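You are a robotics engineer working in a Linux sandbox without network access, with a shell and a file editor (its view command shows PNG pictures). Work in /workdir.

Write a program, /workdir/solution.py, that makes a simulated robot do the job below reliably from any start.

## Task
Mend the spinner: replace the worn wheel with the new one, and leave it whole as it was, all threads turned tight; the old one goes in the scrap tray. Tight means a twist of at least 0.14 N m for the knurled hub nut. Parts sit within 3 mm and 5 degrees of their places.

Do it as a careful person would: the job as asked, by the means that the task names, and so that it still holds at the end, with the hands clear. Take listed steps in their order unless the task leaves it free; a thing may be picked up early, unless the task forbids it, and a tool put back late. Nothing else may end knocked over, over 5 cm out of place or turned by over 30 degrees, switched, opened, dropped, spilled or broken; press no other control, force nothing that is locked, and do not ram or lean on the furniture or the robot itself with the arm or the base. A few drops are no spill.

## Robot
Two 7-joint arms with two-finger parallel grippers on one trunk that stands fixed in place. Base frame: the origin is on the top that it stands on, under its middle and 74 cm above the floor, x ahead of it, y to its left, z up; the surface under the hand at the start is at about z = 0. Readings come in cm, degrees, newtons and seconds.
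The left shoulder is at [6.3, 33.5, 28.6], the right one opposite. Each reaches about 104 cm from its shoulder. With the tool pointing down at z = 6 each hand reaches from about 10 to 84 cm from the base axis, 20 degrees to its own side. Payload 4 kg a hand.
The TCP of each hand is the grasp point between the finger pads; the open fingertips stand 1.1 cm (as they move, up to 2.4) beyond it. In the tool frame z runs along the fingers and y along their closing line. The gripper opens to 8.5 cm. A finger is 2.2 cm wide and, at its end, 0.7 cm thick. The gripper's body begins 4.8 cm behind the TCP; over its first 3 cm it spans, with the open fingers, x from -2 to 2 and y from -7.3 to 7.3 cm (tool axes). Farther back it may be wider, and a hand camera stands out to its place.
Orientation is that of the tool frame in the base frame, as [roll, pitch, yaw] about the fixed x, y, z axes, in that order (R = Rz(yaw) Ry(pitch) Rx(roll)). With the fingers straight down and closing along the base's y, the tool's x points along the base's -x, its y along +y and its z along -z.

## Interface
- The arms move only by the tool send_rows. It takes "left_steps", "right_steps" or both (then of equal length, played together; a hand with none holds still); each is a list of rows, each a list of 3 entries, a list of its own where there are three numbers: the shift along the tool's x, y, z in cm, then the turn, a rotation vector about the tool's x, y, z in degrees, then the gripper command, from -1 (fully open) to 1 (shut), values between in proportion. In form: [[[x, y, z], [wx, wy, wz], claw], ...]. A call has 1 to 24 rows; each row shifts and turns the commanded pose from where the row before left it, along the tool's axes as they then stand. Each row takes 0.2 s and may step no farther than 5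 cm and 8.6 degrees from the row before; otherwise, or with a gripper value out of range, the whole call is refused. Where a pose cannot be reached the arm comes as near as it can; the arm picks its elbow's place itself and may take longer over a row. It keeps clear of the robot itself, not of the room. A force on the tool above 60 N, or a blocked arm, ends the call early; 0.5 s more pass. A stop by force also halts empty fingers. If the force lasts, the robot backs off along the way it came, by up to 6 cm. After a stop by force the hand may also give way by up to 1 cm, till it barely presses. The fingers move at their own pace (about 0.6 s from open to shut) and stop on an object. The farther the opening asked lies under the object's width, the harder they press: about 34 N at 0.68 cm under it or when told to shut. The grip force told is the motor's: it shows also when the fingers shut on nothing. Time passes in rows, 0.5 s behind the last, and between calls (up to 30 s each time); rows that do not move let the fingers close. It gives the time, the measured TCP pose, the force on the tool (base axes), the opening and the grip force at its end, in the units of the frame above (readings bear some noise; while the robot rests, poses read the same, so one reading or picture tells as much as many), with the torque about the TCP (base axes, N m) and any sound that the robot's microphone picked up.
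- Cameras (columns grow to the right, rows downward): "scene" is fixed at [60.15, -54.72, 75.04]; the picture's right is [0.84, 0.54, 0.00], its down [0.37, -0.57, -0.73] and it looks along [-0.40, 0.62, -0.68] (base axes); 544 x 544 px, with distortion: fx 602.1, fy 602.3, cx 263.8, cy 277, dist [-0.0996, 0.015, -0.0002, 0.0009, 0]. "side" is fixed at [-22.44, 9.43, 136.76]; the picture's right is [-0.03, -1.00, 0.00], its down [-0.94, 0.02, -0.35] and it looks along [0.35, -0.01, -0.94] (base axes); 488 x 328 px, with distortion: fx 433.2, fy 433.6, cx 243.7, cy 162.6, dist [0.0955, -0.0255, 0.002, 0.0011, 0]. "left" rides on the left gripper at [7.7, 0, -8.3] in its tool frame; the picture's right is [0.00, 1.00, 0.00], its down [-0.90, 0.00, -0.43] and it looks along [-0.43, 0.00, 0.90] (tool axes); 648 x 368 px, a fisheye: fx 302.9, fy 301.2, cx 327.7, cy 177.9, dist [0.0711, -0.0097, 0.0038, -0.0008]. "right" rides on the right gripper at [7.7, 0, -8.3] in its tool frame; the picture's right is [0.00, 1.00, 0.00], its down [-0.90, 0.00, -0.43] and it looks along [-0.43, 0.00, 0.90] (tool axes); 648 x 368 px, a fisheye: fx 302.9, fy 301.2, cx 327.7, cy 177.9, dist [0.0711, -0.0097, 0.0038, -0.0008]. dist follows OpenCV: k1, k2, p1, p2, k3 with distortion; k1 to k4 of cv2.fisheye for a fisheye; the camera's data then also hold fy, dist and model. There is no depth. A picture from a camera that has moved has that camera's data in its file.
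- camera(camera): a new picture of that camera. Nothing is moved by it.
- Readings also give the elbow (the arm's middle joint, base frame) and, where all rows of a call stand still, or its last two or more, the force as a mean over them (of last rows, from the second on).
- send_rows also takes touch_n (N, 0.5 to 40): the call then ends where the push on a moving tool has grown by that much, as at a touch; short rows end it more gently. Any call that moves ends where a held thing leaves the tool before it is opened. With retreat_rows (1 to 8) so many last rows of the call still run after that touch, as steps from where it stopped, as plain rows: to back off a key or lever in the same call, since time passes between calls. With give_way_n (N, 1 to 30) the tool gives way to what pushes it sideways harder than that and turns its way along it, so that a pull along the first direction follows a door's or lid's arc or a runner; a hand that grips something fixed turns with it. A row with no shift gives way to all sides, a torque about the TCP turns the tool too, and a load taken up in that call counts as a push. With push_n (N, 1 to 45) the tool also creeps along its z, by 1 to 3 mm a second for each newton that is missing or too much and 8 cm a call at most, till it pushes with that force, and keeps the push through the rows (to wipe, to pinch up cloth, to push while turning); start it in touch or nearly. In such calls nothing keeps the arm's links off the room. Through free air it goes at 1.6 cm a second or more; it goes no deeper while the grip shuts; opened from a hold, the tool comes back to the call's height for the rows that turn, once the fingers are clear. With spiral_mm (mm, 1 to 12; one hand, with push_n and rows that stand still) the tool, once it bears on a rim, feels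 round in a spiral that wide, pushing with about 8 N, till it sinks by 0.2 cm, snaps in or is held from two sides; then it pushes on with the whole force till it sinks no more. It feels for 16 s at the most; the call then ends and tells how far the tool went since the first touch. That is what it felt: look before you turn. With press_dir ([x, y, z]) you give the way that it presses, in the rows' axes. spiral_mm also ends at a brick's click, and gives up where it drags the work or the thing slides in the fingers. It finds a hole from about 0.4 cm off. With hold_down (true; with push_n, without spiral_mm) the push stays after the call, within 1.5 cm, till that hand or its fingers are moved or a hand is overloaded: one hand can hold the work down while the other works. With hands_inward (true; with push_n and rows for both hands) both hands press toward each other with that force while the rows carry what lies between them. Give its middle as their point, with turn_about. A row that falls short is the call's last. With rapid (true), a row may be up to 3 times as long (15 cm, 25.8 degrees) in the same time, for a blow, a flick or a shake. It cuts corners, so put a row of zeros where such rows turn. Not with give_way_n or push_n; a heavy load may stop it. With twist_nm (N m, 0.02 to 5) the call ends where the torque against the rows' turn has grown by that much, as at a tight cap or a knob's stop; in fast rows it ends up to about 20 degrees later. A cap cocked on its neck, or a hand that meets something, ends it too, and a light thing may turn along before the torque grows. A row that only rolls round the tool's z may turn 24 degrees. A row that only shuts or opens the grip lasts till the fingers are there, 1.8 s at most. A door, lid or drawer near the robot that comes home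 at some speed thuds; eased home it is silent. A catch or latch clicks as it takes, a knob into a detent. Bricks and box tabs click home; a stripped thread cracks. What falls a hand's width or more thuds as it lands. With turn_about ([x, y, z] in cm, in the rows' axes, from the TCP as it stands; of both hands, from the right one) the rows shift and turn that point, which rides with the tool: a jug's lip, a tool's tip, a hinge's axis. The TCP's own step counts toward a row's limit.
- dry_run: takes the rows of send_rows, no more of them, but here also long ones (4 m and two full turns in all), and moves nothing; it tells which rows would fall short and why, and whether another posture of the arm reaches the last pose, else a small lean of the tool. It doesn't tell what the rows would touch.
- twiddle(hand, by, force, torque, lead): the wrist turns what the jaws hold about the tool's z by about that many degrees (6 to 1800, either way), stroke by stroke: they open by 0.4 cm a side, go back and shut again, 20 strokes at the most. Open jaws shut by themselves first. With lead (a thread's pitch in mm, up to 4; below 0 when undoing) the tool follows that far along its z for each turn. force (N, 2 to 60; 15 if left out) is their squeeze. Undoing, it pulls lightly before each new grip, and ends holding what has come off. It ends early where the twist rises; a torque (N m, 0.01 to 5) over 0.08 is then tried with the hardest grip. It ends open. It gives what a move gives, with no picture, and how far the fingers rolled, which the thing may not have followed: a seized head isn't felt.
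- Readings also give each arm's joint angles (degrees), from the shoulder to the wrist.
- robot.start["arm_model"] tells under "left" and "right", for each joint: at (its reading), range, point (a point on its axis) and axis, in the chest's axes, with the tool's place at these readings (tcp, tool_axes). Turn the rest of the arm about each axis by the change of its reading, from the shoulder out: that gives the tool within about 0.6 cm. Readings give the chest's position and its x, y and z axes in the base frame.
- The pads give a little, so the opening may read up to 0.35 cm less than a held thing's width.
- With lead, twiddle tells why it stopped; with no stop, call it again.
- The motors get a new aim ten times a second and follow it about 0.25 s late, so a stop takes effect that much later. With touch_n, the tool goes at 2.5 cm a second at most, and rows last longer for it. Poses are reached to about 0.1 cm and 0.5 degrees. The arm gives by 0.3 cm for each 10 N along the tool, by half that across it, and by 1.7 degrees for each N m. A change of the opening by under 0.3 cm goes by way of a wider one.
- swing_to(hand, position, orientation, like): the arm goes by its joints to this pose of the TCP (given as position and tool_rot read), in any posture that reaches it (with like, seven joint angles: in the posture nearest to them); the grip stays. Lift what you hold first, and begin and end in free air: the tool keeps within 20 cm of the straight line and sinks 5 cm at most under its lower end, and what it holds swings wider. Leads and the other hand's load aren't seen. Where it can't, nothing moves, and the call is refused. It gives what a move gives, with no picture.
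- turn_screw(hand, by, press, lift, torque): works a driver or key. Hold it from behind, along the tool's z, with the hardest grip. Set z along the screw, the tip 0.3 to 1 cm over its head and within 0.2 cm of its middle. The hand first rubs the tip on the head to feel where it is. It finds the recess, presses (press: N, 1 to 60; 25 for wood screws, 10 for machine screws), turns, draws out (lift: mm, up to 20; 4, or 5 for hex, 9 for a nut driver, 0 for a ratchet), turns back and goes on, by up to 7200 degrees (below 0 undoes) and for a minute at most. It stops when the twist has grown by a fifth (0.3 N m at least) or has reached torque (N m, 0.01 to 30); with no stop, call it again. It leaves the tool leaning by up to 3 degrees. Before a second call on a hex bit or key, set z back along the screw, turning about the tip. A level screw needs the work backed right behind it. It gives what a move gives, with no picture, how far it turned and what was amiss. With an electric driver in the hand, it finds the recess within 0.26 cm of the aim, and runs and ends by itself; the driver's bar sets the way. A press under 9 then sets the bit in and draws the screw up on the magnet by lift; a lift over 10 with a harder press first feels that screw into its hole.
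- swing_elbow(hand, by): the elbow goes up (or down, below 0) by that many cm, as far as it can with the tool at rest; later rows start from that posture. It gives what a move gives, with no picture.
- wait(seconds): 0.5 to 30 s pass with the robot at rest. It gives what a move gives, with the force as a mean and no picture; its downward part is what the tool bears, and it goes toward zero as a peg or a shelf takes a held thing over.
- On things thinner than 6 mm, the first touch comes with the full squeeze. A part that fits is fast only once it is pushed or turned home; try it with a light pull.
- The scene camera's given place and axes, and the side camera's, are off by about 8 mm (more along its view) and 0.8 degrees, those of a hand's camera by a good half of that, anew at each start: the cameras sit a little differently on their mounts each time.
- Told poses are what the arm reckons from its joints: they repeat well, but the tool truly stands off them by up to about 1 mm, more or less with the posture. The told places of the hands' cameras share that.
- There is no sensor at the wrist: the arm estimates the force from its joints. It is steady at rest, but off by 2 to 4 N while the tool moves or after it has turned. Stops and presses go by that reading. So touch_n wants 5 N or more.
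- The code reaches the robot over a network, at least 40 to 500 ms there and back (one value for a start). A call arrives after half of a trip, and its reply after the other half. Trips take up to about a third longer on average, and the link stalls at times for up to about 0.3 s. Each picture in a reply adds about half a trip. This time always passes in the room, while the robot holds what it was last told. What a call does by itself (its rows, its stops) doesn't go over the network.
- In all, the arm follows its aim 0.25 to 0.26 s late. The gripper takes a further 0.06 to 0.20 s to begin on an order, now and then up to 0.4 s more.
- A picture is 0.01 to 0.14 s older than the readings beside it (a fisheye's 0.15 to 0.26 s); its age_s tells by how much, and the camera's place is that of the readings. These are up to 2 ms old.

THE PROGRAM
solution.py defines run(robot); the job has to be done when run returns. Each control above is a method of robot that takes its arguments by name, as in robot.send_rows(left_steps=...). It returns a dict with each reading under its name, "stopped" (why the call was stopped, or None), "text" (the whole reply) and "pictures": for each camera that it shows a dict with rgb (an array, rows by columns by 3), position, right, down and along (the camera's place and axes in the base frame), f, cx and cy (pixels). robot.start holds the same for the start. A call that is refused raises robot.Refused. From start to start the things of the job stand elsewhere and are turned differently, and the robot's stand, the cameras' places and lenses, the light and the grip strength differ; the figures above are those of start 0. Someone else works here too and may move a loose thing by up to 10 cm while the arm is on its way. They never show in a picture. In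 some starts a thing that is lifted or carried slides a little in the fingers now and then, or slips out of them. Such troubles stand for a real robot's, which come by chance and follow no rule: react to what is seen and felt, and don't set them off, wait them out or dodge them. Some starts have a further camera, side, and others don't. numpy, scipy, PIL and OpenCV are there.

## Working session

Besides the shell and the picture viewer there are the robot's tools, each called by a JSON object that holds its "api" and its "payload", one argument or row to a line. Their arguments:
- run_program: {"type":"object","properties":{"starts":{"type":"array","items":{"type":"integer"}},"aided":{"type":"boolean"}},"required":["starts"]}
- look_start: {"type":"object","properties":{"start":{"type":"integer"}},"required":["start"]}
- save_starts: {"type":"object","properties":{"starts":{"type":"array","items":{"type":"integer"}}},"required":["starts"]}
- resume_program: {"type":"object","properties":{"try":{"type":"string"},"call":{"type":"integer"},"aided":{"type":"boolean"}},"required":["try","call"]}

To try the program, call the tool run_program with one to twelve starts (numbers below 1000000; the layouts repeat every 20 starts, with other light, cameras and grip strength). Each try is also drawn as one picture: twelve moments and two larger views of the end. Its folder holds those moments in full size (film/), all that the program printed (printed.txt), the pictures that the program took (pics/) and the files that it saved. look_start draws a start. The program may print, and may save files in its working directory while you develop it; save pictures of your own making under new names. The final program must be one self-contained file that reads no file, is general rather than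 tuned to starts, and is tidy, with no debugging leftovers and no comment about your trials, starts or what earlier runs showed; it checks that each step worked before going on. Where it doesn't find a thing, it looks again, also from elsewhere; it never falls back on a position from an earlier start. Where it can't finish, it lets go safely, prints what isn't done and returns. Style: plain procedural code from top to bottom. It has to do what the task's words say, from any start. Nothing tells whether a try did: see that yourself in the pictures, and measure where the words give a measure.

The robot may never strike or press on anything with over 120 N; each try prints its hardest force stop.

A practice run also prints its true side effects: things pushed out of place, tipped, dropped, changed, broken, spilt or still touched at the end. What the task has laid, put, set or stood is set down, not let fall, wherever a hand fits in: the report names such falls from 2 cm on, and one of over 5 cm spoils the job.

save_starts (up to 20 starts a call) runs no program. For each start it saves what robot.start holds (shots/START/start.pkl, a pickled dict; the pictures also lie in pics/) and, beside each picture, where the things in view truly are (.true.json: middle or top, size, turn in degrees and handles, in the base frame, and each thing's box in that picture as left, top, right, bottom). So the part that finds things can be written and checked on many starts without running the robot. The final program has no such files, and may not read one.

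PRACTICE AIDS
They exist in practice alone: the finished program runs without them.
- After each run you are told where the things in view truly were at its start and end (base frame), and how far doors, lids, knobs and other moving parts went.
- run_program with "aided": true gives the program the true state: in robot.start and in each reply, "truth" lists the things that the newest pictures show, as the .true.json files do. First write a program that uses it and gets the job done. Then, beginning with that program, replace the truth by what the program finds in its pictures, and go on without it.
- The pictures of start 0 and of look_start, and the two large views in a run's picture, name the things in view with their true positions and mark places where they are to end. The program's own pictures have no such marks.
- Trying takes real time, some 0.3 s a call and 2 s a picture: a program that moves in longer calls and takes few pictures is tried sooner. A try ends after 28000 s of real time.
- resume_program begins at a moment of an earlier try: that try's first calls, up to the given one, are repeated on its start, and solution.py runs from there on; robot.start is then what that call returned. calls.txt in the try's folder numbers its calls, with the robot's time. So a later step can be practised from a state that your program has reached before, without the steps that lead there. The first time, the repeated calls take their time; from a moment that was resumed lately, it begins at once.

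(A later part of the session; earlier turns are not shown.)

View /workdir/pics/a.png

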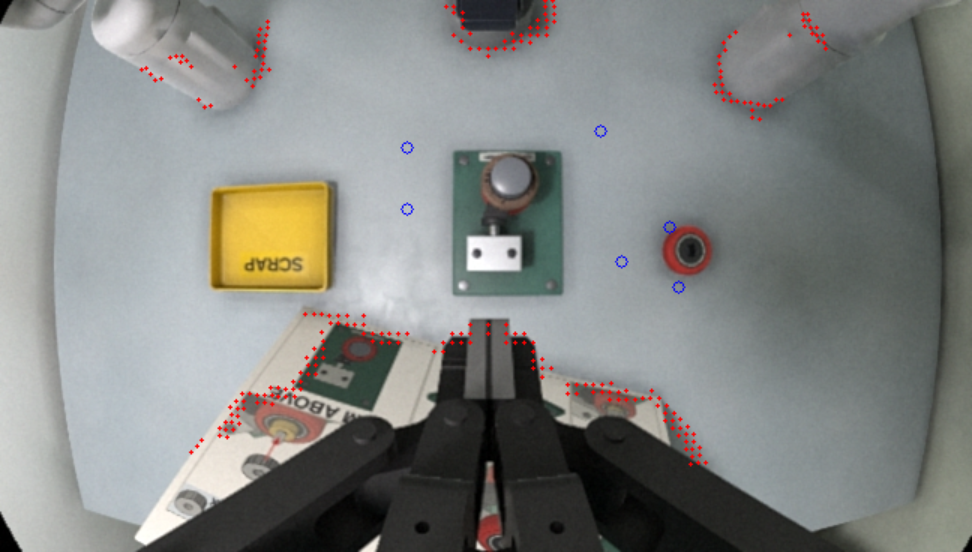

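```bash
cd /workdir && wc -l src/*.py && cat src/a_head.py src/b_see.py
```

```text
   78 src/a_head.py
  293 src/b_see.py
  233 src/c_move.py
  479 src/d_job.py
 1083 total
"""Mend the spinner: swap its worn wheel for the new one.

The right hand takes off the cap, the nut and the bush and stands them on the table, lays the worn wheel in the
scrap tray, and then fits the new wheel, the bush, the nut and the cap.

Lengths are in cm and angles in degrees. A hand pose is [x, y, z, yaw, lean, roll] of the TCP, with the fingers
straight down at lean and roll 0. The place of a part is its middle, in the base frame.
"""
from contextlib import suppress
from types import SimpleNamespace

import cv2
import numpy as np
from scipy import ndimage
from scipy.optimize import least_squares
from scipy.spatial.transform import Rotation

UP = np.array([0.0, 0.0, 1.0])
STILL = (0.0, 0.0, 0.0)
COMPASS = np.array([[1, 0], [0.707, 0.707], [0, 1], [-0.707, 0.707]])
FINGERS_DOWN = Rotation.from_euler("y", 180, degrees=True)
CAMERA = np.array([7.7, 0.0, -8.3])     # in the tool frame
WRIST = np.array([0.0, 0.0, -31.0])     # in the tool frame
CAMERA_LEAN = 25                        # at this lean the hand's camera looks straight down
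SHOULDERS = np.array([[6.3, 33.5, 28.6], [6.3, -33.5, 28.6]])
STAND = np.array([[0, 0, 40, 4.5], [4, 0, 14, 4], [6.3, 33.5, 40, 6], [6.3, -33.5, 40, 6]])   # x, y, top, radius
TALL = 28                               # the height assumed for anything unknown
LOOKOUTS = [(30, 0, 49), (28, 13, 44), (18, 18, 42), (30, -14, 45)]    # camera places that overlook the table
SWEEP = np.array([(2, -15), (2, 15), (20, -36), (20, -18), (17, 0), (20, 18), (22, 36),
                  (36, -27), (36, -9), (36, 9), (36, 27)])             # spots whose near views cover the table
TRAVEL_HEIGHT = 14                      # with the TCP this high, a held part clears the spinner
WORK_YAW = -120                         # the middle of the wrist's range
YAWS = range(WORK_YAW - 120, WORK_YAW + 136, 15)
LEANS = range(-45, 46, 15)
PLAY = 1.2                              # how much wider than a part the fingers open
STROKE = 192                            # one turning stroke on the nut
PITCH = 0.125                           # of the axle's thread
AXLE_TOP = 8.7
TIGHT = 0.2                             # N m; above the 0.14 asked for, as the reading is noisy
PLATE = SimpleNamespace(name="wheel clamp", colour="green", size=(16, 12), top=1.0, floor=1.0)
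TRAY = SimpleNamespace(name="scrap tray", colour="yellow", size=(15, 12), top=2.5, floor=0.4)

# seat: the height of a part's middle on the whole spinner.  push: the force that seats it.
# bite: how far the fingertips reach past the middle of its first solid.  slide: how far it can slide and stay held.
# ends_alike: it looks the same upside down.  sure: the likeness from which a search takes it as found.
# slant: a steep tilt at which it can come to rest, by itself or against an edge.
# solids: (radius, bottom, top) of its body.  circles: (radius, height) of its edges.  paint: circles in its colour.
CAP = SimpleNamespace(
    name="hub cap", width=3.6, height=2.2, seat=8.0, push=15, bite=0.8, slide=1.35, ends_alike=False,
    slant=0, colour="grey", sure=0.25, solids=[(1.77, -1.1, 1.08)], paint=[(1.2, 1.1)],
    circles=[(1.77, 1.08), (1.77, -1.1), (1.42, -1.1)])
NUT = SimpleNamespace(
    name="hub nut", width=2.6, height=1.0, seat=8.1, push=6, bite=0.33, slide=0.7, ends_alike=True,
    slant=45, colour="grey", sure=0.25, solids=[(1.3, -0.5, 0.5)], paint=[(0.9, 0.5)],
    circles=[(0.42, 0.5), (1.3, 0.5), (1.3, -0.5), (0.42, -0.5)])
BUSH = SimpleNamespace(
    name="bush", width=2.15, height=1.8, seat=6.7, push=8, bite=0.25, slide=0.65, ends_alike=False,
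    slant=67, colour="yellow", sure=0.3, solids=[(1.08, 0.1, 0.9), (0.66, -0.9, 0.1)], paint=[(0.7, 0.6), (0.45, -0.4)],
    circles=[(0.42, 0.9), (1.08, 0.9), (1.08, 0.1), (0.66, -0.85), (0.42, -0.9)])
NEW_WHEEL = SimpleNamespace(
    name="new wheel", width=5.6, height=2.0, seat=5.8, push=8, bite=0.68, slide=1.2, ends_alike=True,
    slant=0, colour="red", sure=0.45, solids=[(2.78, -0.3, 0.3), (2.5, -1.0, 1.0)], paint=[(2.35, 0.8)],
    circles=[(radius, side) for radius in (0.83, 1.55, 1.8, 2.04) for side in (1.0, -1.0)] + [(2.78, 0.0)])
WORN_WHEEL = SimpleNamespace(**{**vars(NEW_WHEEL), "name": "worn wheel", "colour": "brown"})
CAP_MOUTH = SimpleNamespace(**{**vars(CAP), "solids": [], "circles": CAP.circles[-1:]})
PARTS = (CAP, NUT, BUSH, WORN_WHEEL, NEW_WHEEL)


class Slipped(Exception):
    """A part is no longer in the fingers, or not where it was left."""


class Stuck(Exception):
    """The job cannot go on."""


class OutOfReach(Stuck):
    """The arm cannot get to a pose from the posture it is in."""


# ---------------------------------------------------------------- pictures

def make_view(picture, mount):
    """Prepare a hand camera's picture: its brightness slopes, its colour masks and its corrected place."""
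    soft = cv2.GaussianBlur(np.asarray(picture["rgb"], np.float32), (0, 0), 1.0) + 5
    slopes = [cv2.Sobel(np.log(soft + 20), cv2.CV_32F, 1 - k, k) / 8 for k in (0, 1)]
    dull = soft[(soft.min(-1) > 0.6 * soft.max(-1)) & (soft.min(-1) > 40)]
    white = np.median(dull / dull.mean(-1, keepdims=True), 0) if len(dull) else 1
    r, g, b = np.moveaxis(soft / white, -1, 0)
    masks = {"red": (r > 1.7 * g) & (r > 1.5 * b) & (g < 1.6 * b),
             "yellow": (g > 1.45 * b) & (r > 0.95 * g) & (r < 1.7 * g),
             "brown": (r > 1.15 * g) & (r < 1.9 * g) & (g > b) & (g < 1.6 * b),
             "green": (g > 1.15 * r) & (g > b),
             "grey": (r < 1.2 * g) & (g < 1.2 * b) & (g < 1.2 * r)}
    view = SimpleNamespace(picture=picture, slopes=slopes, masks={k: np.float32(m) for k, m in masks.items()},
                           told=np.array([picture["right"], picture["down"], picture["along"]], float))
    return remount(view, mount)


def remount(view, mount):
    """Correct a view by the shift and turn with which the camera truly sits on the hand."""
    axes = Rotation.from_rotvec(mount[3:], degrees=True).as_matrix() @ view.told
    return SimpleNamespace(**{**vars(view), "eye": view.picture["position"] + mount[:3] @ view.told, "axes": axes})


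def look(job):
    return make_view(job.robot.camera(camera="right")["pictures"]["right"], job.mount)


def project(view, points):
    """The pixels at which the fisheye lens shows these points."""
    lens = view.picture
    x, y, z = np.moveaxis(np.float32(points - view.eye) @ np.float32(view.axes.T), -1, 0)
    radius = np.hypot(x, y) + 1e-6
    angle = np.arctan2(radius, z)
    scale = angle * np.polyval(np.float32([*lens["dist"][::-1], 1]), angle ** 2) / radius
    return np.float32(np.stack([lens["cx"] + lens["f"] * scale * x, lens["cy"] + lens["fy"] * scale * y], -1))


def sample(image, pixels):
    return cv2.remap(image, pixels, None, cv2.INTER_LINEAR)


def unit(vectors):
    return vectors / (np.linalg.norm(vectors, axis=-1, keepdims=True) + 1e-9)


def distance(place, others):
    """The level distance from a place to another, or to the nearest of several."""
    return np.linalg.norm(np.asarray(others)[..., :2] - place[:2], axis=-1).min()


def gaps(points, columns):
    """The level gap from each point to each upright column, given as x, y, top, radius."""
    return np.linalg.norm(points[:, None, :2] - columns[:, :2], axis=-1) - columns[:, 3]


def spokes(axis, count):
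    """Unit vectors spread evenly round an axis."""
    first = unit(np.cross(axis, [0.6, 0.5, 0.62]))
    angles = np.linspace(0, 2 * np.pi, count, endpoint=False)[:, None]
    return np.cos(angles) * first + np.sin(angles) * np.cross(axis, first)


def outline(part, eye, axis):
    """Points and tangents of a part's edges that an eye can see, all taken from the part's middle."""
    points, tangents = [], []
    for radius, height in part.circles:
        ring = spokes(axis, int(16 + 16 * radius))
        points.append(radius * ring + height * axis)
        tangents.append(np.cross(axis, ring))
    flank = np.cross(axis, unit(eye))
    for radius, bottom, top in part.solids:
        for height in np.linspace(bottom, top, int(5 * (top - bottom) * np.linalg.norm(flank)) + 1)[1:-1]:
            points += [height * axis + radius * unit(flank), height * axis - radius * unit(flank)]
            tangents += [axis, axis]
    points, tangents = np.vstack(points), np.vstack(tangents)
    rays = points[:, None] + unit(eye - points)[:, None] * np.geomspace(0.08, 5, 24)[:, None]
    along, across = rays @ axis, np.linalg.norm(np.cross(rays, axis), axis=-1)
    seen = np.ones(len(points), bool)
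    for radius, bottom, top in part.solids:
        seen &= ~((across < radius - 0.01) & (along > bottom + 0.01) & (along < top - 0.01)).any(1)
    return points[seen], tangents[seen]


def likeness(view, part, places, axis):
    """How well the part's colour and its edges in all directions match the picture at each of these nearby places."""
    middle = places.mean(0)
    points, tangents = outline(part, view.eye - middle, axis)
    strokes = project(view, middle + points + 0.1 * tangents) - project(view, middle + points)
    weights = np.linalg.norm(strokes, axis=1, keepdims=True) * (unit(strokes) @ COMPASS.T) ** 4
    tx, ty = unit(strokes).T[..., None]
    pixels = project(view, places[:, None] + points)
    gx, gy = (sample(slope, pixels) for slope in view.slopes)
    across, along = (np.sqrt(slope ** 2 @ np.float32([1 / 3] * 3)) for slope in (gx * ty - gy * tx, gx * tx + gy * ty))
    edges = (across - 1.5 * along).clip(0) / (across + 0.02) @ np.float32(weights / weights.sum(0))
    paint = np.vstack([radius * spokes(axis, 12) + height * axis for radius, height in part.paint])
    halo = 0.8 * part.width * spokes(unit(view.eye - middle), 12)
    inside, outside = (sample(view.masks[part.colour], project(view, places[:, None] + ring)).mean(1)
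                       for ring in (paint, halo))
    stands_out = (inside - 3 * outside).clip(0) * (part.colour != "grey")
    return edges.prod(1) ** 0.25 * (np.minimum(0.3 + inside, 1) + 0.3 * stands_out)


def fit(views, part, guess, span, depth=0.0, axis=UP):
    """The part's best place and its likeness in the views that show it best, three at most.

    The place lies within span of the guess sideways, and within depth along the first view's line of sight.
    """
    place, eye = np.array(guess, float), views[0].eye
    step = 1.5 * np.linalg.norm(place - eye) / views[0].picture["f"] * np.array([1, 1, 1.5 if views[1:] else 5])
    reach = np.array([span, span, depth])
    for _ in range(3):
        counts = np.round(reach / step)
        shifts = step * np.stack(np.meshgrid(*(np.arange(-n, n + 1) for n in counts)), -1).reshape(-1, 3)
        places = place + shifts @ [[1, 0, 0], [0, 1, 0], unit(eye - place)]
        batches = np.array_split(places, len(places) // 4000 + 1)
        scores = np.block([[likeness(view, part, batch, axis) for batch in batches] for view in views])
        scores = np.sort(scores, axis=0)[-3:].mean(0)
        place = places[scores.argmax()]
        reach, step = np.minimum(reach, step), step / 3
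    return place, scores.max()


def table_grid(cell, height=0.0):
    x, y = np.meshgrid(np.arange(-8, 56, cell), np.arange(-48, 48, cell), indexing="ij")
    return np.dstack([x, y, np.full_like(x, height)])


def patches(view, mask, height, gap):
    """The x, y points of each patch of a mask, taken to lie at this height, with gaps closed; largest first."""
    grid = table_grid(0.2, height)
    marked = sample(mask, project(view, grid)) > 0.5
    labels, count = ndimage.label(ndimage.maximum_filter(marked, round(gap / 0.2)))
    return sorted((grid[marked & (labels == k), :2] for k in range(1, count + 1)), key=len, reverse=True)


def find_rectangle(view, thing):
    """The middle and the two side directions of the plate or the tray, or None if the view doesn't show it whole."""
    angles = np.radians(np.arange(180))
    frames = np.array([[np.cos(angles), np.sin(angles)], [-np.sin(angles), np.cos(angles)]]).transpose(2, 0, 1)
    for points in patches(view, view.masks[thing.colour], thing.top, 2.0)[:3]:
        spread = frames @ points.T
        low, high = spread.min(2, keepdims=True), spread.max(2, keepdims=True)
        right_size = np.abs((high - low)[..., 0] + 0.3 - thing.size).sum(1) < 2.5
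        on_border = (np.minimum(spread - low, high - spread) < 0.5).sum((1, 2))
        best = (right_size * on_border).argmax()
        if right_size[best]:
            middle = (low + high)[best, :, 0] / 2 @ frames[best]
            return SimpleNamespace(**vars(thing), middle=middle, sides=frames[best])
    return None


def within(rectangle, points, margin=0.0):
    offsets = np.abs((points[..., :2] - rectangle.middle) @ rectangle.sides.T)
    return (offsets < np.array(rectangle.size) / 2 + margin).all(-1)


def find_cap(view, plate):
    place, score = fit([view], CAP, [*plate.middle, CAP.seat], 7)
    return place if score > 0.33 else None


def find_new_wheel(view, plate):
    fits = [fit([view], NEW_WHEEL, [*points.mean(0), NEW_WHEEL.height / 2], 2.5)
            for points in patches(view, view.masks["red"], NEW_WHEEL.height, 1.0)[:8]]
    fits = [(place, score) for place, score in fits if score > 0.55 and not within(plate, place)]
    return max(fits, key=lambda found: found[1])[0] if fits else None


def calibrate(sightings):
    """The camera's true mount and the axle's x, y, from uncorrected sightings of the cap from several sides."""
    def errors(unknowns):
        mount, cap = unknowns[:6], np.append(unknowns[6:], CAP.seat)
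        terms = [mount / 0.35]
        for view, place in sightings:
            true = remount(view, mount)
            seen = view.axes @ (place - view.eye)
            miss = true.axes @ (cap - true.eye) - seen
            terms += [np.cross(miss, unit(seen)) / 0.03, [miss @ unit(seen) / (0.001 * seen @ seen)]]
        return np.concatenate(terms)

    solution = least_squares(errors, np.append(np.zeros(6), sightings[0][1][:2]), loss="soft_l1", f_scale=2)
    if np.percentile(np.abs(solution.fun[6:]), 75) > 4:
        raise Stuck("the views of the hub cap do not agree")
    return solution.x[:6], solution.x[6:]


def map_table(job, view):
    """The spots of the open table, and columns along the rim of whatever unknown things stand round it."""
    grid = table_grid(1.0)
    steepness = np.sqrt(sum(slope ** 2 for slope in view.slopes).mean(-1))
    sharp = np.float32(steepness > max(0.028, 4 * np.median(steepness)))
    marks = sample(cv2.blur(sharp, (5, 5)) + 1, project(view, grid)) - 1
    unknown, known = marks > 0.3, known_obstacles(job)
    for share in (0, 0.5, 1):
        scale = view.eye[2] / (view.eye[2] - share * known[:, 2])
        hidden = view.eye[:2] + scale[:, None] * (known[:, :2] - view.eye[:2])
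        unknown &= (np.linalg.norm(grid[..., None, :2] - hidden, axis=-1) - scale * known[:, 3]).min(-1) > 2.3
    labels, _ = ndimage.label(ndimage.distance_transform_edt(~unknown & (marks > -0.1)) > 2.5)
    table = labels == np.bincount(labels[labels > 0]).argmax()
    rim = grid[unknown & (ndimage.distance_transform_edt(~table) < 4.5), :2]
    return grid[table, :2], np.c_[rim, np.tile([TALL, 0], (len(rim), 1))]


def ground_at(job, places):
    return np.maximum(within(job.plate, places) * PLATE.floor, within(job.tray, places) * TRAY.floor)


def half_height(part, axis):
    """How high the middle of a part lies over its lowest point."""
    return max(radius * np.linalg.norm(axis[:2]) - end * axis[2] for radius, *ends in part.solids for end in ends)


def resting_axes(part):
    """The ways in which a part can come to rest: upright, aslant, on its side or upside down."""
    aslant = unit(UP + np.tan(np.radians(part.slant)) * spokes(UP, 12)) if part.slant else []
    return [UP, *aslant, *spokes(UP, 24)[:12]] if part.ends_alike else [UP, *aslant, *spokes(UP, 16), -UP]


def old_likeness(job, part, place, axis):
    """How much a place looked like a part of the spinner before that was taken apart."""
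    vacated = distance(place, job.first_wheel) < 4 < distance(place, job.places[NEW_WHEEL.name])
    return 0 if part is NEW_WHEEL or vacated else fit(job.first_views, part, place, 0.2, 0.3, axis)[1]


def off_table(job, place):
    """How far a place lies from the open table, which goes on between the robot's columns to its back edge."""
    return 0 if place[0] < 5 and gaps(place[None], STAND).min() > 2 else distance(place, job.table)


def matches(job, views, part, around, radius):
    """Places and axes near a spot with which the part is like something new in two views; the likest first."""
    step = views[0].eye[2] / 150
    tile = step * np.stack(np.meshgrid(range(-15, 15), range(-15, 15), 0), -1).reshape(-1, 3)
    found = []
    for middle in table_grid(28 * step).reshape(-1, 3):
        if distance(middle, around) > radius or off_table(job, middle) > 20 * step:
            continue
        for axis in resting_axes(part):
            places = middle + tile + np.outer(ground_at(job, middle + tile) + half_height(part, axis), UP)
            scores = np.reshape([likeness(view, part, places, axis) for view in views], (-1, 30, 30))
            scores = np.sqrt(np.sort(ndimage.maximum_filter(scores, (1, 3, 3)), axis=0)[-2:].prod(0))
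            score, place = scores.max(), places[scores.argmax()]
            if score < 0.1:
                break
            if score > 0.22 and off_table(job, place) < 2.5 < distance(place, clamp_columns(job)):
                found.append((score - old_likeness(job, part, place, axis), place, axis))
    return [(place, axis) for score, place, axis in sorted(found, key=lambda one: -one[0]) if score > 0.17]


def make_out(views, part, guess, axis):
    """The likeness, place and axis with which the part best explains a match, also if it leans on something."""
    place, score = fit(views, part, guess, 0.5, 0.3, axis)
    nudge = 0.3
    while nudge > 0.05:
        before = score
        for tilted in unit(axis + nudge * spokes(axis, 6)):
            shifted, tilted_score = fit(views, part, place, 0.2, 0.3, tilted)
            if tilted_score > score + 0.004 and shifted[2] > half_height(part, tilted) - 0.2:
                score, place, axis = tilted_score, shifted, tilted
        if score == before:
            nudge /= 2
    return score, place, axis


def suspects(job, views, part, around, radius):
    """The few things near a spot that are more like this part than like another: likeness, place and axis of each."""
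    guesses, found, distinct = [], [], []
    for guess, axis in matches(job, views, part, around, radius):
        agreements = [axis @ other_axis for other, other_axis in guesses if distance(guess, other) < part.width]
        if len(guesses) < 9 and len(agreements) < 3 and max(agreements, default=0) < 0.99:
            guesses.append((guess, axis))
            score, place, axis = make_out(views, part, guess, axis)
            if all(fit(views, other, place, 1.2, 1.0)[1] < score + 0.05 for other in PARTS if other is not part):
                found.append((score - old_likeness(job, part, place, axis), place, axis))
    for score, place, axis in sorted(found, key=lambda one: -one[0]):
        if all(distance(place, other) > part.width for _, other, _ in distinct):
            distinct.append((score, place, cap_axis(views, place, axis) if part is CAP else axis))
    return distinct


def cap_axis(views, place, axis):
    """The axis or its reverse, whichever points from the cap's open end to its closed one."""
    votes = 0
    for view in views:
        facing = unit(view.eye - place) @ axis
        seen_at, score = fit([view], CAP, place, 0.3, axis=axis)
        if abs(facing) > 0.3 and score > 0.35:
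            votes -= facing * (fit([view], CAP_MOUTH, seen_at, 0.1, axis=-np.sign(facing) * axis)[1] - 0.52)
    return axis if votes >= 0 else -axis
```

```bash
cd /workdir && cat src/c_move.py
```

```text
# ---------------------------------------------------------------- moving the hand

def rotation_of(pose):
    return Rotation.from_euler("ZYX", pose[3:], degrees=True) * FINGERS_DOWN


def pose_of(place, rotation):
    yaw, lean, roll = (rotation * FINGERS_DOWN).as_euler("ZYX", degrees=True)
    return np.array([*place, (yaw - WORK_YAW + 180) % 360 + WORK_YAW - 180, lean, roll])


def pose_for(place, point, yaw, lean=0.0):
    """The hand pose that brings a point of the tool frame to this place."""
    pose = np.array([*place, yaw, lean, 0.0])
    pose[:3] -= rotation_of(pose).apply(point)
    return pose


def at_height(pose, height):
    return np.array([*pose[:2], height, *pose[3:]])


def raised(pose, rise):
    return at_height(pose, pose[2] + rise)


def aloft(pose, height=TRAVEL_HEIGHT):
    """The pose brought up to at least this height, and upright if it leans steeply."""
    return np.array([*pose[:2], max(pose[2], height), pose[3], pose[4] * (abs(pose[4]) < 33), pose[5]])


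def measured(job):
    rotation = Rotation.from_euler("xyz", job.reading["right_tool_rot"], degrees=True)
    return pose_of(job.reading["right_position"], rotation)


def tip_reach(opening):
    """How far the fingertips stand beyond the TCP."""
    return np.interp(opening, [2, 3.6, 5.6, 7, 8.5], [2.43, 2.31, 1.98, 1.63, 1.11])


def row(job, shift=STILL, turn=STILL):
    return [[float(v) for v in shift], [float(v) for v in turn], float(1 - 2 * job.opening / 8.5)]


def rows_through(job, poses, shift, turn=8.0, ease=False):
    """Rows from the commanded pose through these poses, in steps no longer than shift and turn."""
    path = [job.pose]
    for goal in poses:
        change = goal - path[-1]
        count = int(max(np.linalg.norm(change[:3]) / shift, np.linalg.norm(change[3:]) / turn)) + 1
        path += list(np.linspace(path[-1], goal, count + 1)[1:])
    if ease:
        path[-1:] = [path[-1] + left * (path[-2] - path[-1]) for left in (0.4, 0.1, 0, 0)]
    rows = []
    for start, goal in zip(path, path[1:]):
        back = rotation_of(start).inv()
        rows.append(row(job, back.apply(goal[:3] - start[:3]), (back * rotation_of(goal)).as_rotvec(degrees=True)))
    return rows


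def roll_rows(job, degrees, step=16):
    """Rows that roll the hand about its fingers, clockwise as seen from above."""
    count = int(abs(degrees) / step) + 1
    return [row(job, turn=[0, 0, degrees / count])] * count


def send(job, rows, **options):
    """Play rows and keep track of the commanded pose, from which the next rows count. Returns why they stopped."""
    for first in range(0, len(rows), 24):
        batch = rows[first:first + 24]
        place, rotation = job.pose[:3], rotation_of(job.pose)
        last_held = held_place(job) if job.held else None
        for shift, turn, _ in batch:
            place, rotation = place + rotation.apply(shift), rotation * Rotation.from_rotvec(turn, degrees=True)
        job.reading = job.robot.send_rows(right_steps=batch, **options)
        cut_short = job.reading["stopped"] or "push_n" in options or "out of reach" in job.reading["text"]
        job.pose = measured(job) if cut_short else pose_of(place, rotation)
        if job.held and job.reading["right_gripper_width"] < job.held.width - 0.5:
            job.places[job.held.part.name], job.held = (last_held + held_place(job)) / 2, None
            raise Slipped
        if job.reading["stopped"]:
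            return job.reading["stopped"]
    return None


def move(job, *poses, step=4.0):
    """Go through these poses in free air and come to rest."""
    stopped = send(job, rows_through(job, poses, step, ease=True))
    miss = np.linalg.norm(measured(job)[:3] - poses[-1][:3])
    job.pose = measured(job) if miss > 0.25 else (job.pose + measured(job)) / 2
    if stopped or miss > 1.5:
        raise OutOfReach(f"the hand did not get where it was sent ({stopped or 'out of reach'})")


def route(job, goal):
    """The way to a pose: straight if it is near, else up, across and down, with a steep lean only at the ends."""
    if distance(goal, job.pose) < 1.5 and np.abs(goal[3:] - job.pose[3:]).max() < 5:
        return [at_height(goal, max(goal[2], job.pose[2])), goal]
    in_place = job.held and distance(goal, job.pose) < 6 and distance(goal, job.axle) > 11
    height = 7 if in_place else TRAVEL_HEIGHT
    return [aloft(job.pose, height), aloft(goal, height), goal]


def travel(job, goal):
    move(job, *route(job, goal), step=2.0 if job.held else 4.0)


def reachable(job, goal):
    return "fall short" not in job.robot.dry_run(right_steps=rows_through(job, route(job, goal), 10.0, 25.0))["text"]


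def set_opening(job, opening):
    job.opening = opening
    send(job, [row(job)])


def feel_down(job, height, beyond=0.0, step=0.25):
    """Lower the TCP to this height, or a little beyond, till something bears it. Returns how far above it ended."""
    for _ in range(4):
        before = job.pose[2]
        stopped = send(job, rows_through(job, [at_height(job.pose, height - beyond)], step), touch_n=5.5)
        if not stopped or job.pose[2] < height + 0.12 or before - job.pose[2] < 0.12:
            break
    return measured(job)[2] - height


def clear_the_table(job):
    """Raise both hands, and swing the left one out of the way."""
    rises = {hand: max(42 - job.reading[hand + "_position"][2], 0) for hand in ("left", "right")}
    count = int(max(rises.values()) / 4.5) + 1
    steps = {}
    for hand, rise in rises.items():
        rotation = Rotation.from_euler("xyz", job.reading[hand + "_tool_rot"], degrees=True)
        steps[hand + "_steps"] = [row(job, rotation.inv().apply(UP * rise / count))] * count
    job.robot.send_rows(**steps)
    job.reading = job.robot.swing_to(hand="left", position=[32, 43, 52], orientation=[180, 0, 0],
                                     like=[-20, 0, 0, 65, 0, 115, 0])
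    job.pose = measured(job)


def overlook(job, lookout):
    """Take a picture of the table from high above."""
    pose = pose_for(lookout, CAMERA, 0, CAMERA_LEAN)
    if job.pose[2] < 25:
        send(job, rows_through(job, [aloft(job.pose, 30)], 4.0))
    orientation = rotation_of(pose).as_euler("xyz", degrees=True)
    try:
        job.reading = job.robot.swing_to(hand="right", position=pose[:3].tolist(), orientation=orientation.tolist(),
                                         like=[35, 25, -10, 55, -15, 110, 130])
    except job.robot.Refused:
        send(job, rows_through(job, [pose], 4.0, ease=True))
    job.pose = measured(job)
    set_opening(job, 0)
    return look(job)


# ---------------------------------------------------------------- room for the hand

def clamp_columns(job):
    """The axle, the inner wheel, the fork and the clamp's block, as columns."""
    ahead = job.plate.sides[0] * np.sign(job.plate.sides[0] @ (job.plate.middle - job.axle))
    clamp = np.array([[0, 0, AXLE_TOP, 0.4], [0, 0, 4, 2.8], [4, -1, 4.6, 1.5],
                      [7.3, -3, 5.2, 2.2], [7.3, 0, 5.2, 2.2]])
    clamp[:, :2] = job.axle + clamp[:, :2] @ [ahead, [-ahead[1], ahead[0]]]
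    return clamp


def known_obstacles(job, but=None):
    """The clamp with its plate, the tray and the spinner's parts, as columns."""
    columns = list(clamp_columns(job))
    for thing, radius in ((job.plate, 0.8), (job.tray, 0.4)):
        corner = np.array(thing.size) / 2 - radius
        for u in np.linspace(-1, 1, 13):
            for v in np.linspace(-1, 1, 11):
                top = thing.top if max(abs(u), abs(v)) == 1 else thing.floor
                columns.append([*(thing.middle + corner * [u, v] @ thing.sides), top, radius])
    for part in PARTS:
        if part is not but:
            columns.append([*(job.places[part.name] + half_height(part, job.axes[part.name]) * UP), part.width / 2])
    return np.array(columns)


def obstacles(job, but):
    return np.vstack([known_obstacles(job, but), job.walls, STAND])


def clearance(pose, opening, columns):
    """The least gap between the hand, modelled as balls, and the columns that reach above its fingertips."""
    side, tip = opening / 2, tip_reach(opening)
    finger = np.array([[0.65, side + 0.35, tip - 0.45, 0.45], [-0.65, side + 0.35, tip - 0.45, 0.45],
                       [0, side + 0.4, tip - 2, 1.0], [0, side + 1.2, -2, 1.5], [0, 5.3, -6, 2.2]])
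    body = [[0, 0, -7, 3], [0, 0, -11, 4.5], [0, 0, -17, 4.5], [0, 0, -23, 4.5], [*WRIST, 7],
            [7.7, 0, -10, 2.7], [-5, 0, -11, 2.5]]
    balls = np.vstack([finger, finger * [1, -1, 1, 1], body])
    centres = pose[:3] + rotation_of(pose).apply(balls[:, :3])
    columns = columns[columns[:, 2] > centres[:, 2].min() - 0.5]
    above = centres[:, 2:] - columns[:, 2]
    return (np.hypot(gaps(centres, columns).clip(0), above.clip(0)) - balls[:, 3:]).min(initial=10)


def drawback(pose, opening, columns):
    """How much speaks against a pose: little room, a cramped or stretched arm, a wrist turned far from its middle."""
    room = clearance(pose, opening, columns)
    stretch = np.linalg.norm(pose[:3] + rotation_of(pose).apply(WRIST) - SHOULDERS[1])
    strain = 5 * max(26 - stretch, stretch - 65, 0) + ((pose[3] - WORK_YAW) / 100) ** 2
    return max(2 - room, 0) + 60 * max(0.25 - room, 0) + strain


def choose_pose(job, poses, opening, part, cost=lambda pose: abs(pose[4]) / 5):
    """Of these hand poses, the one in reach with the least drawback and cost."""
    columns = obstacles(job, part)
    for pose in sorted(poses, key=lambda pose: drawback(pose, opening, columns) + cost(pose)):
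        if reachable(job, pose):
            return pose
    raise OutOfReach(f"no hand pose in reach serves for the {part.name}")


def free_spots(job, part):
    """Bare spots near the axle where the upright hand has room all round; the best first."""
    columns = obstacles(job, part)
    wanted = np.interp(columns[:, 2], [1, 2.5, 9, 14], [5, 5.5, 10, 13]) + max(part.width / 2 - 2, 0)
    cramped = (1 - gaps(job.table, columns) / wanted).clip(0).max(1)
    reaches = np.linalg.norm(job.table[:, None] - SHOULDERS[:, :2], axis=-1)
    awkward = np.abs(reaches - reaches.clip([20, 26], [np.inf, 62])).sum(1)
    cost = np.linalg.norm(job.table - job.axle, axis=1) + 20 * cramped + 150 * cramped ** 2 + 8 * awkward
    spots = []
    for _ in range(6):
        spots.append(job.table[cost.argmin()])
        cost[np.linalg.norm(job.table - spots[-1], axis=1) < 7] = np.inf
    return np.array(spots)
```

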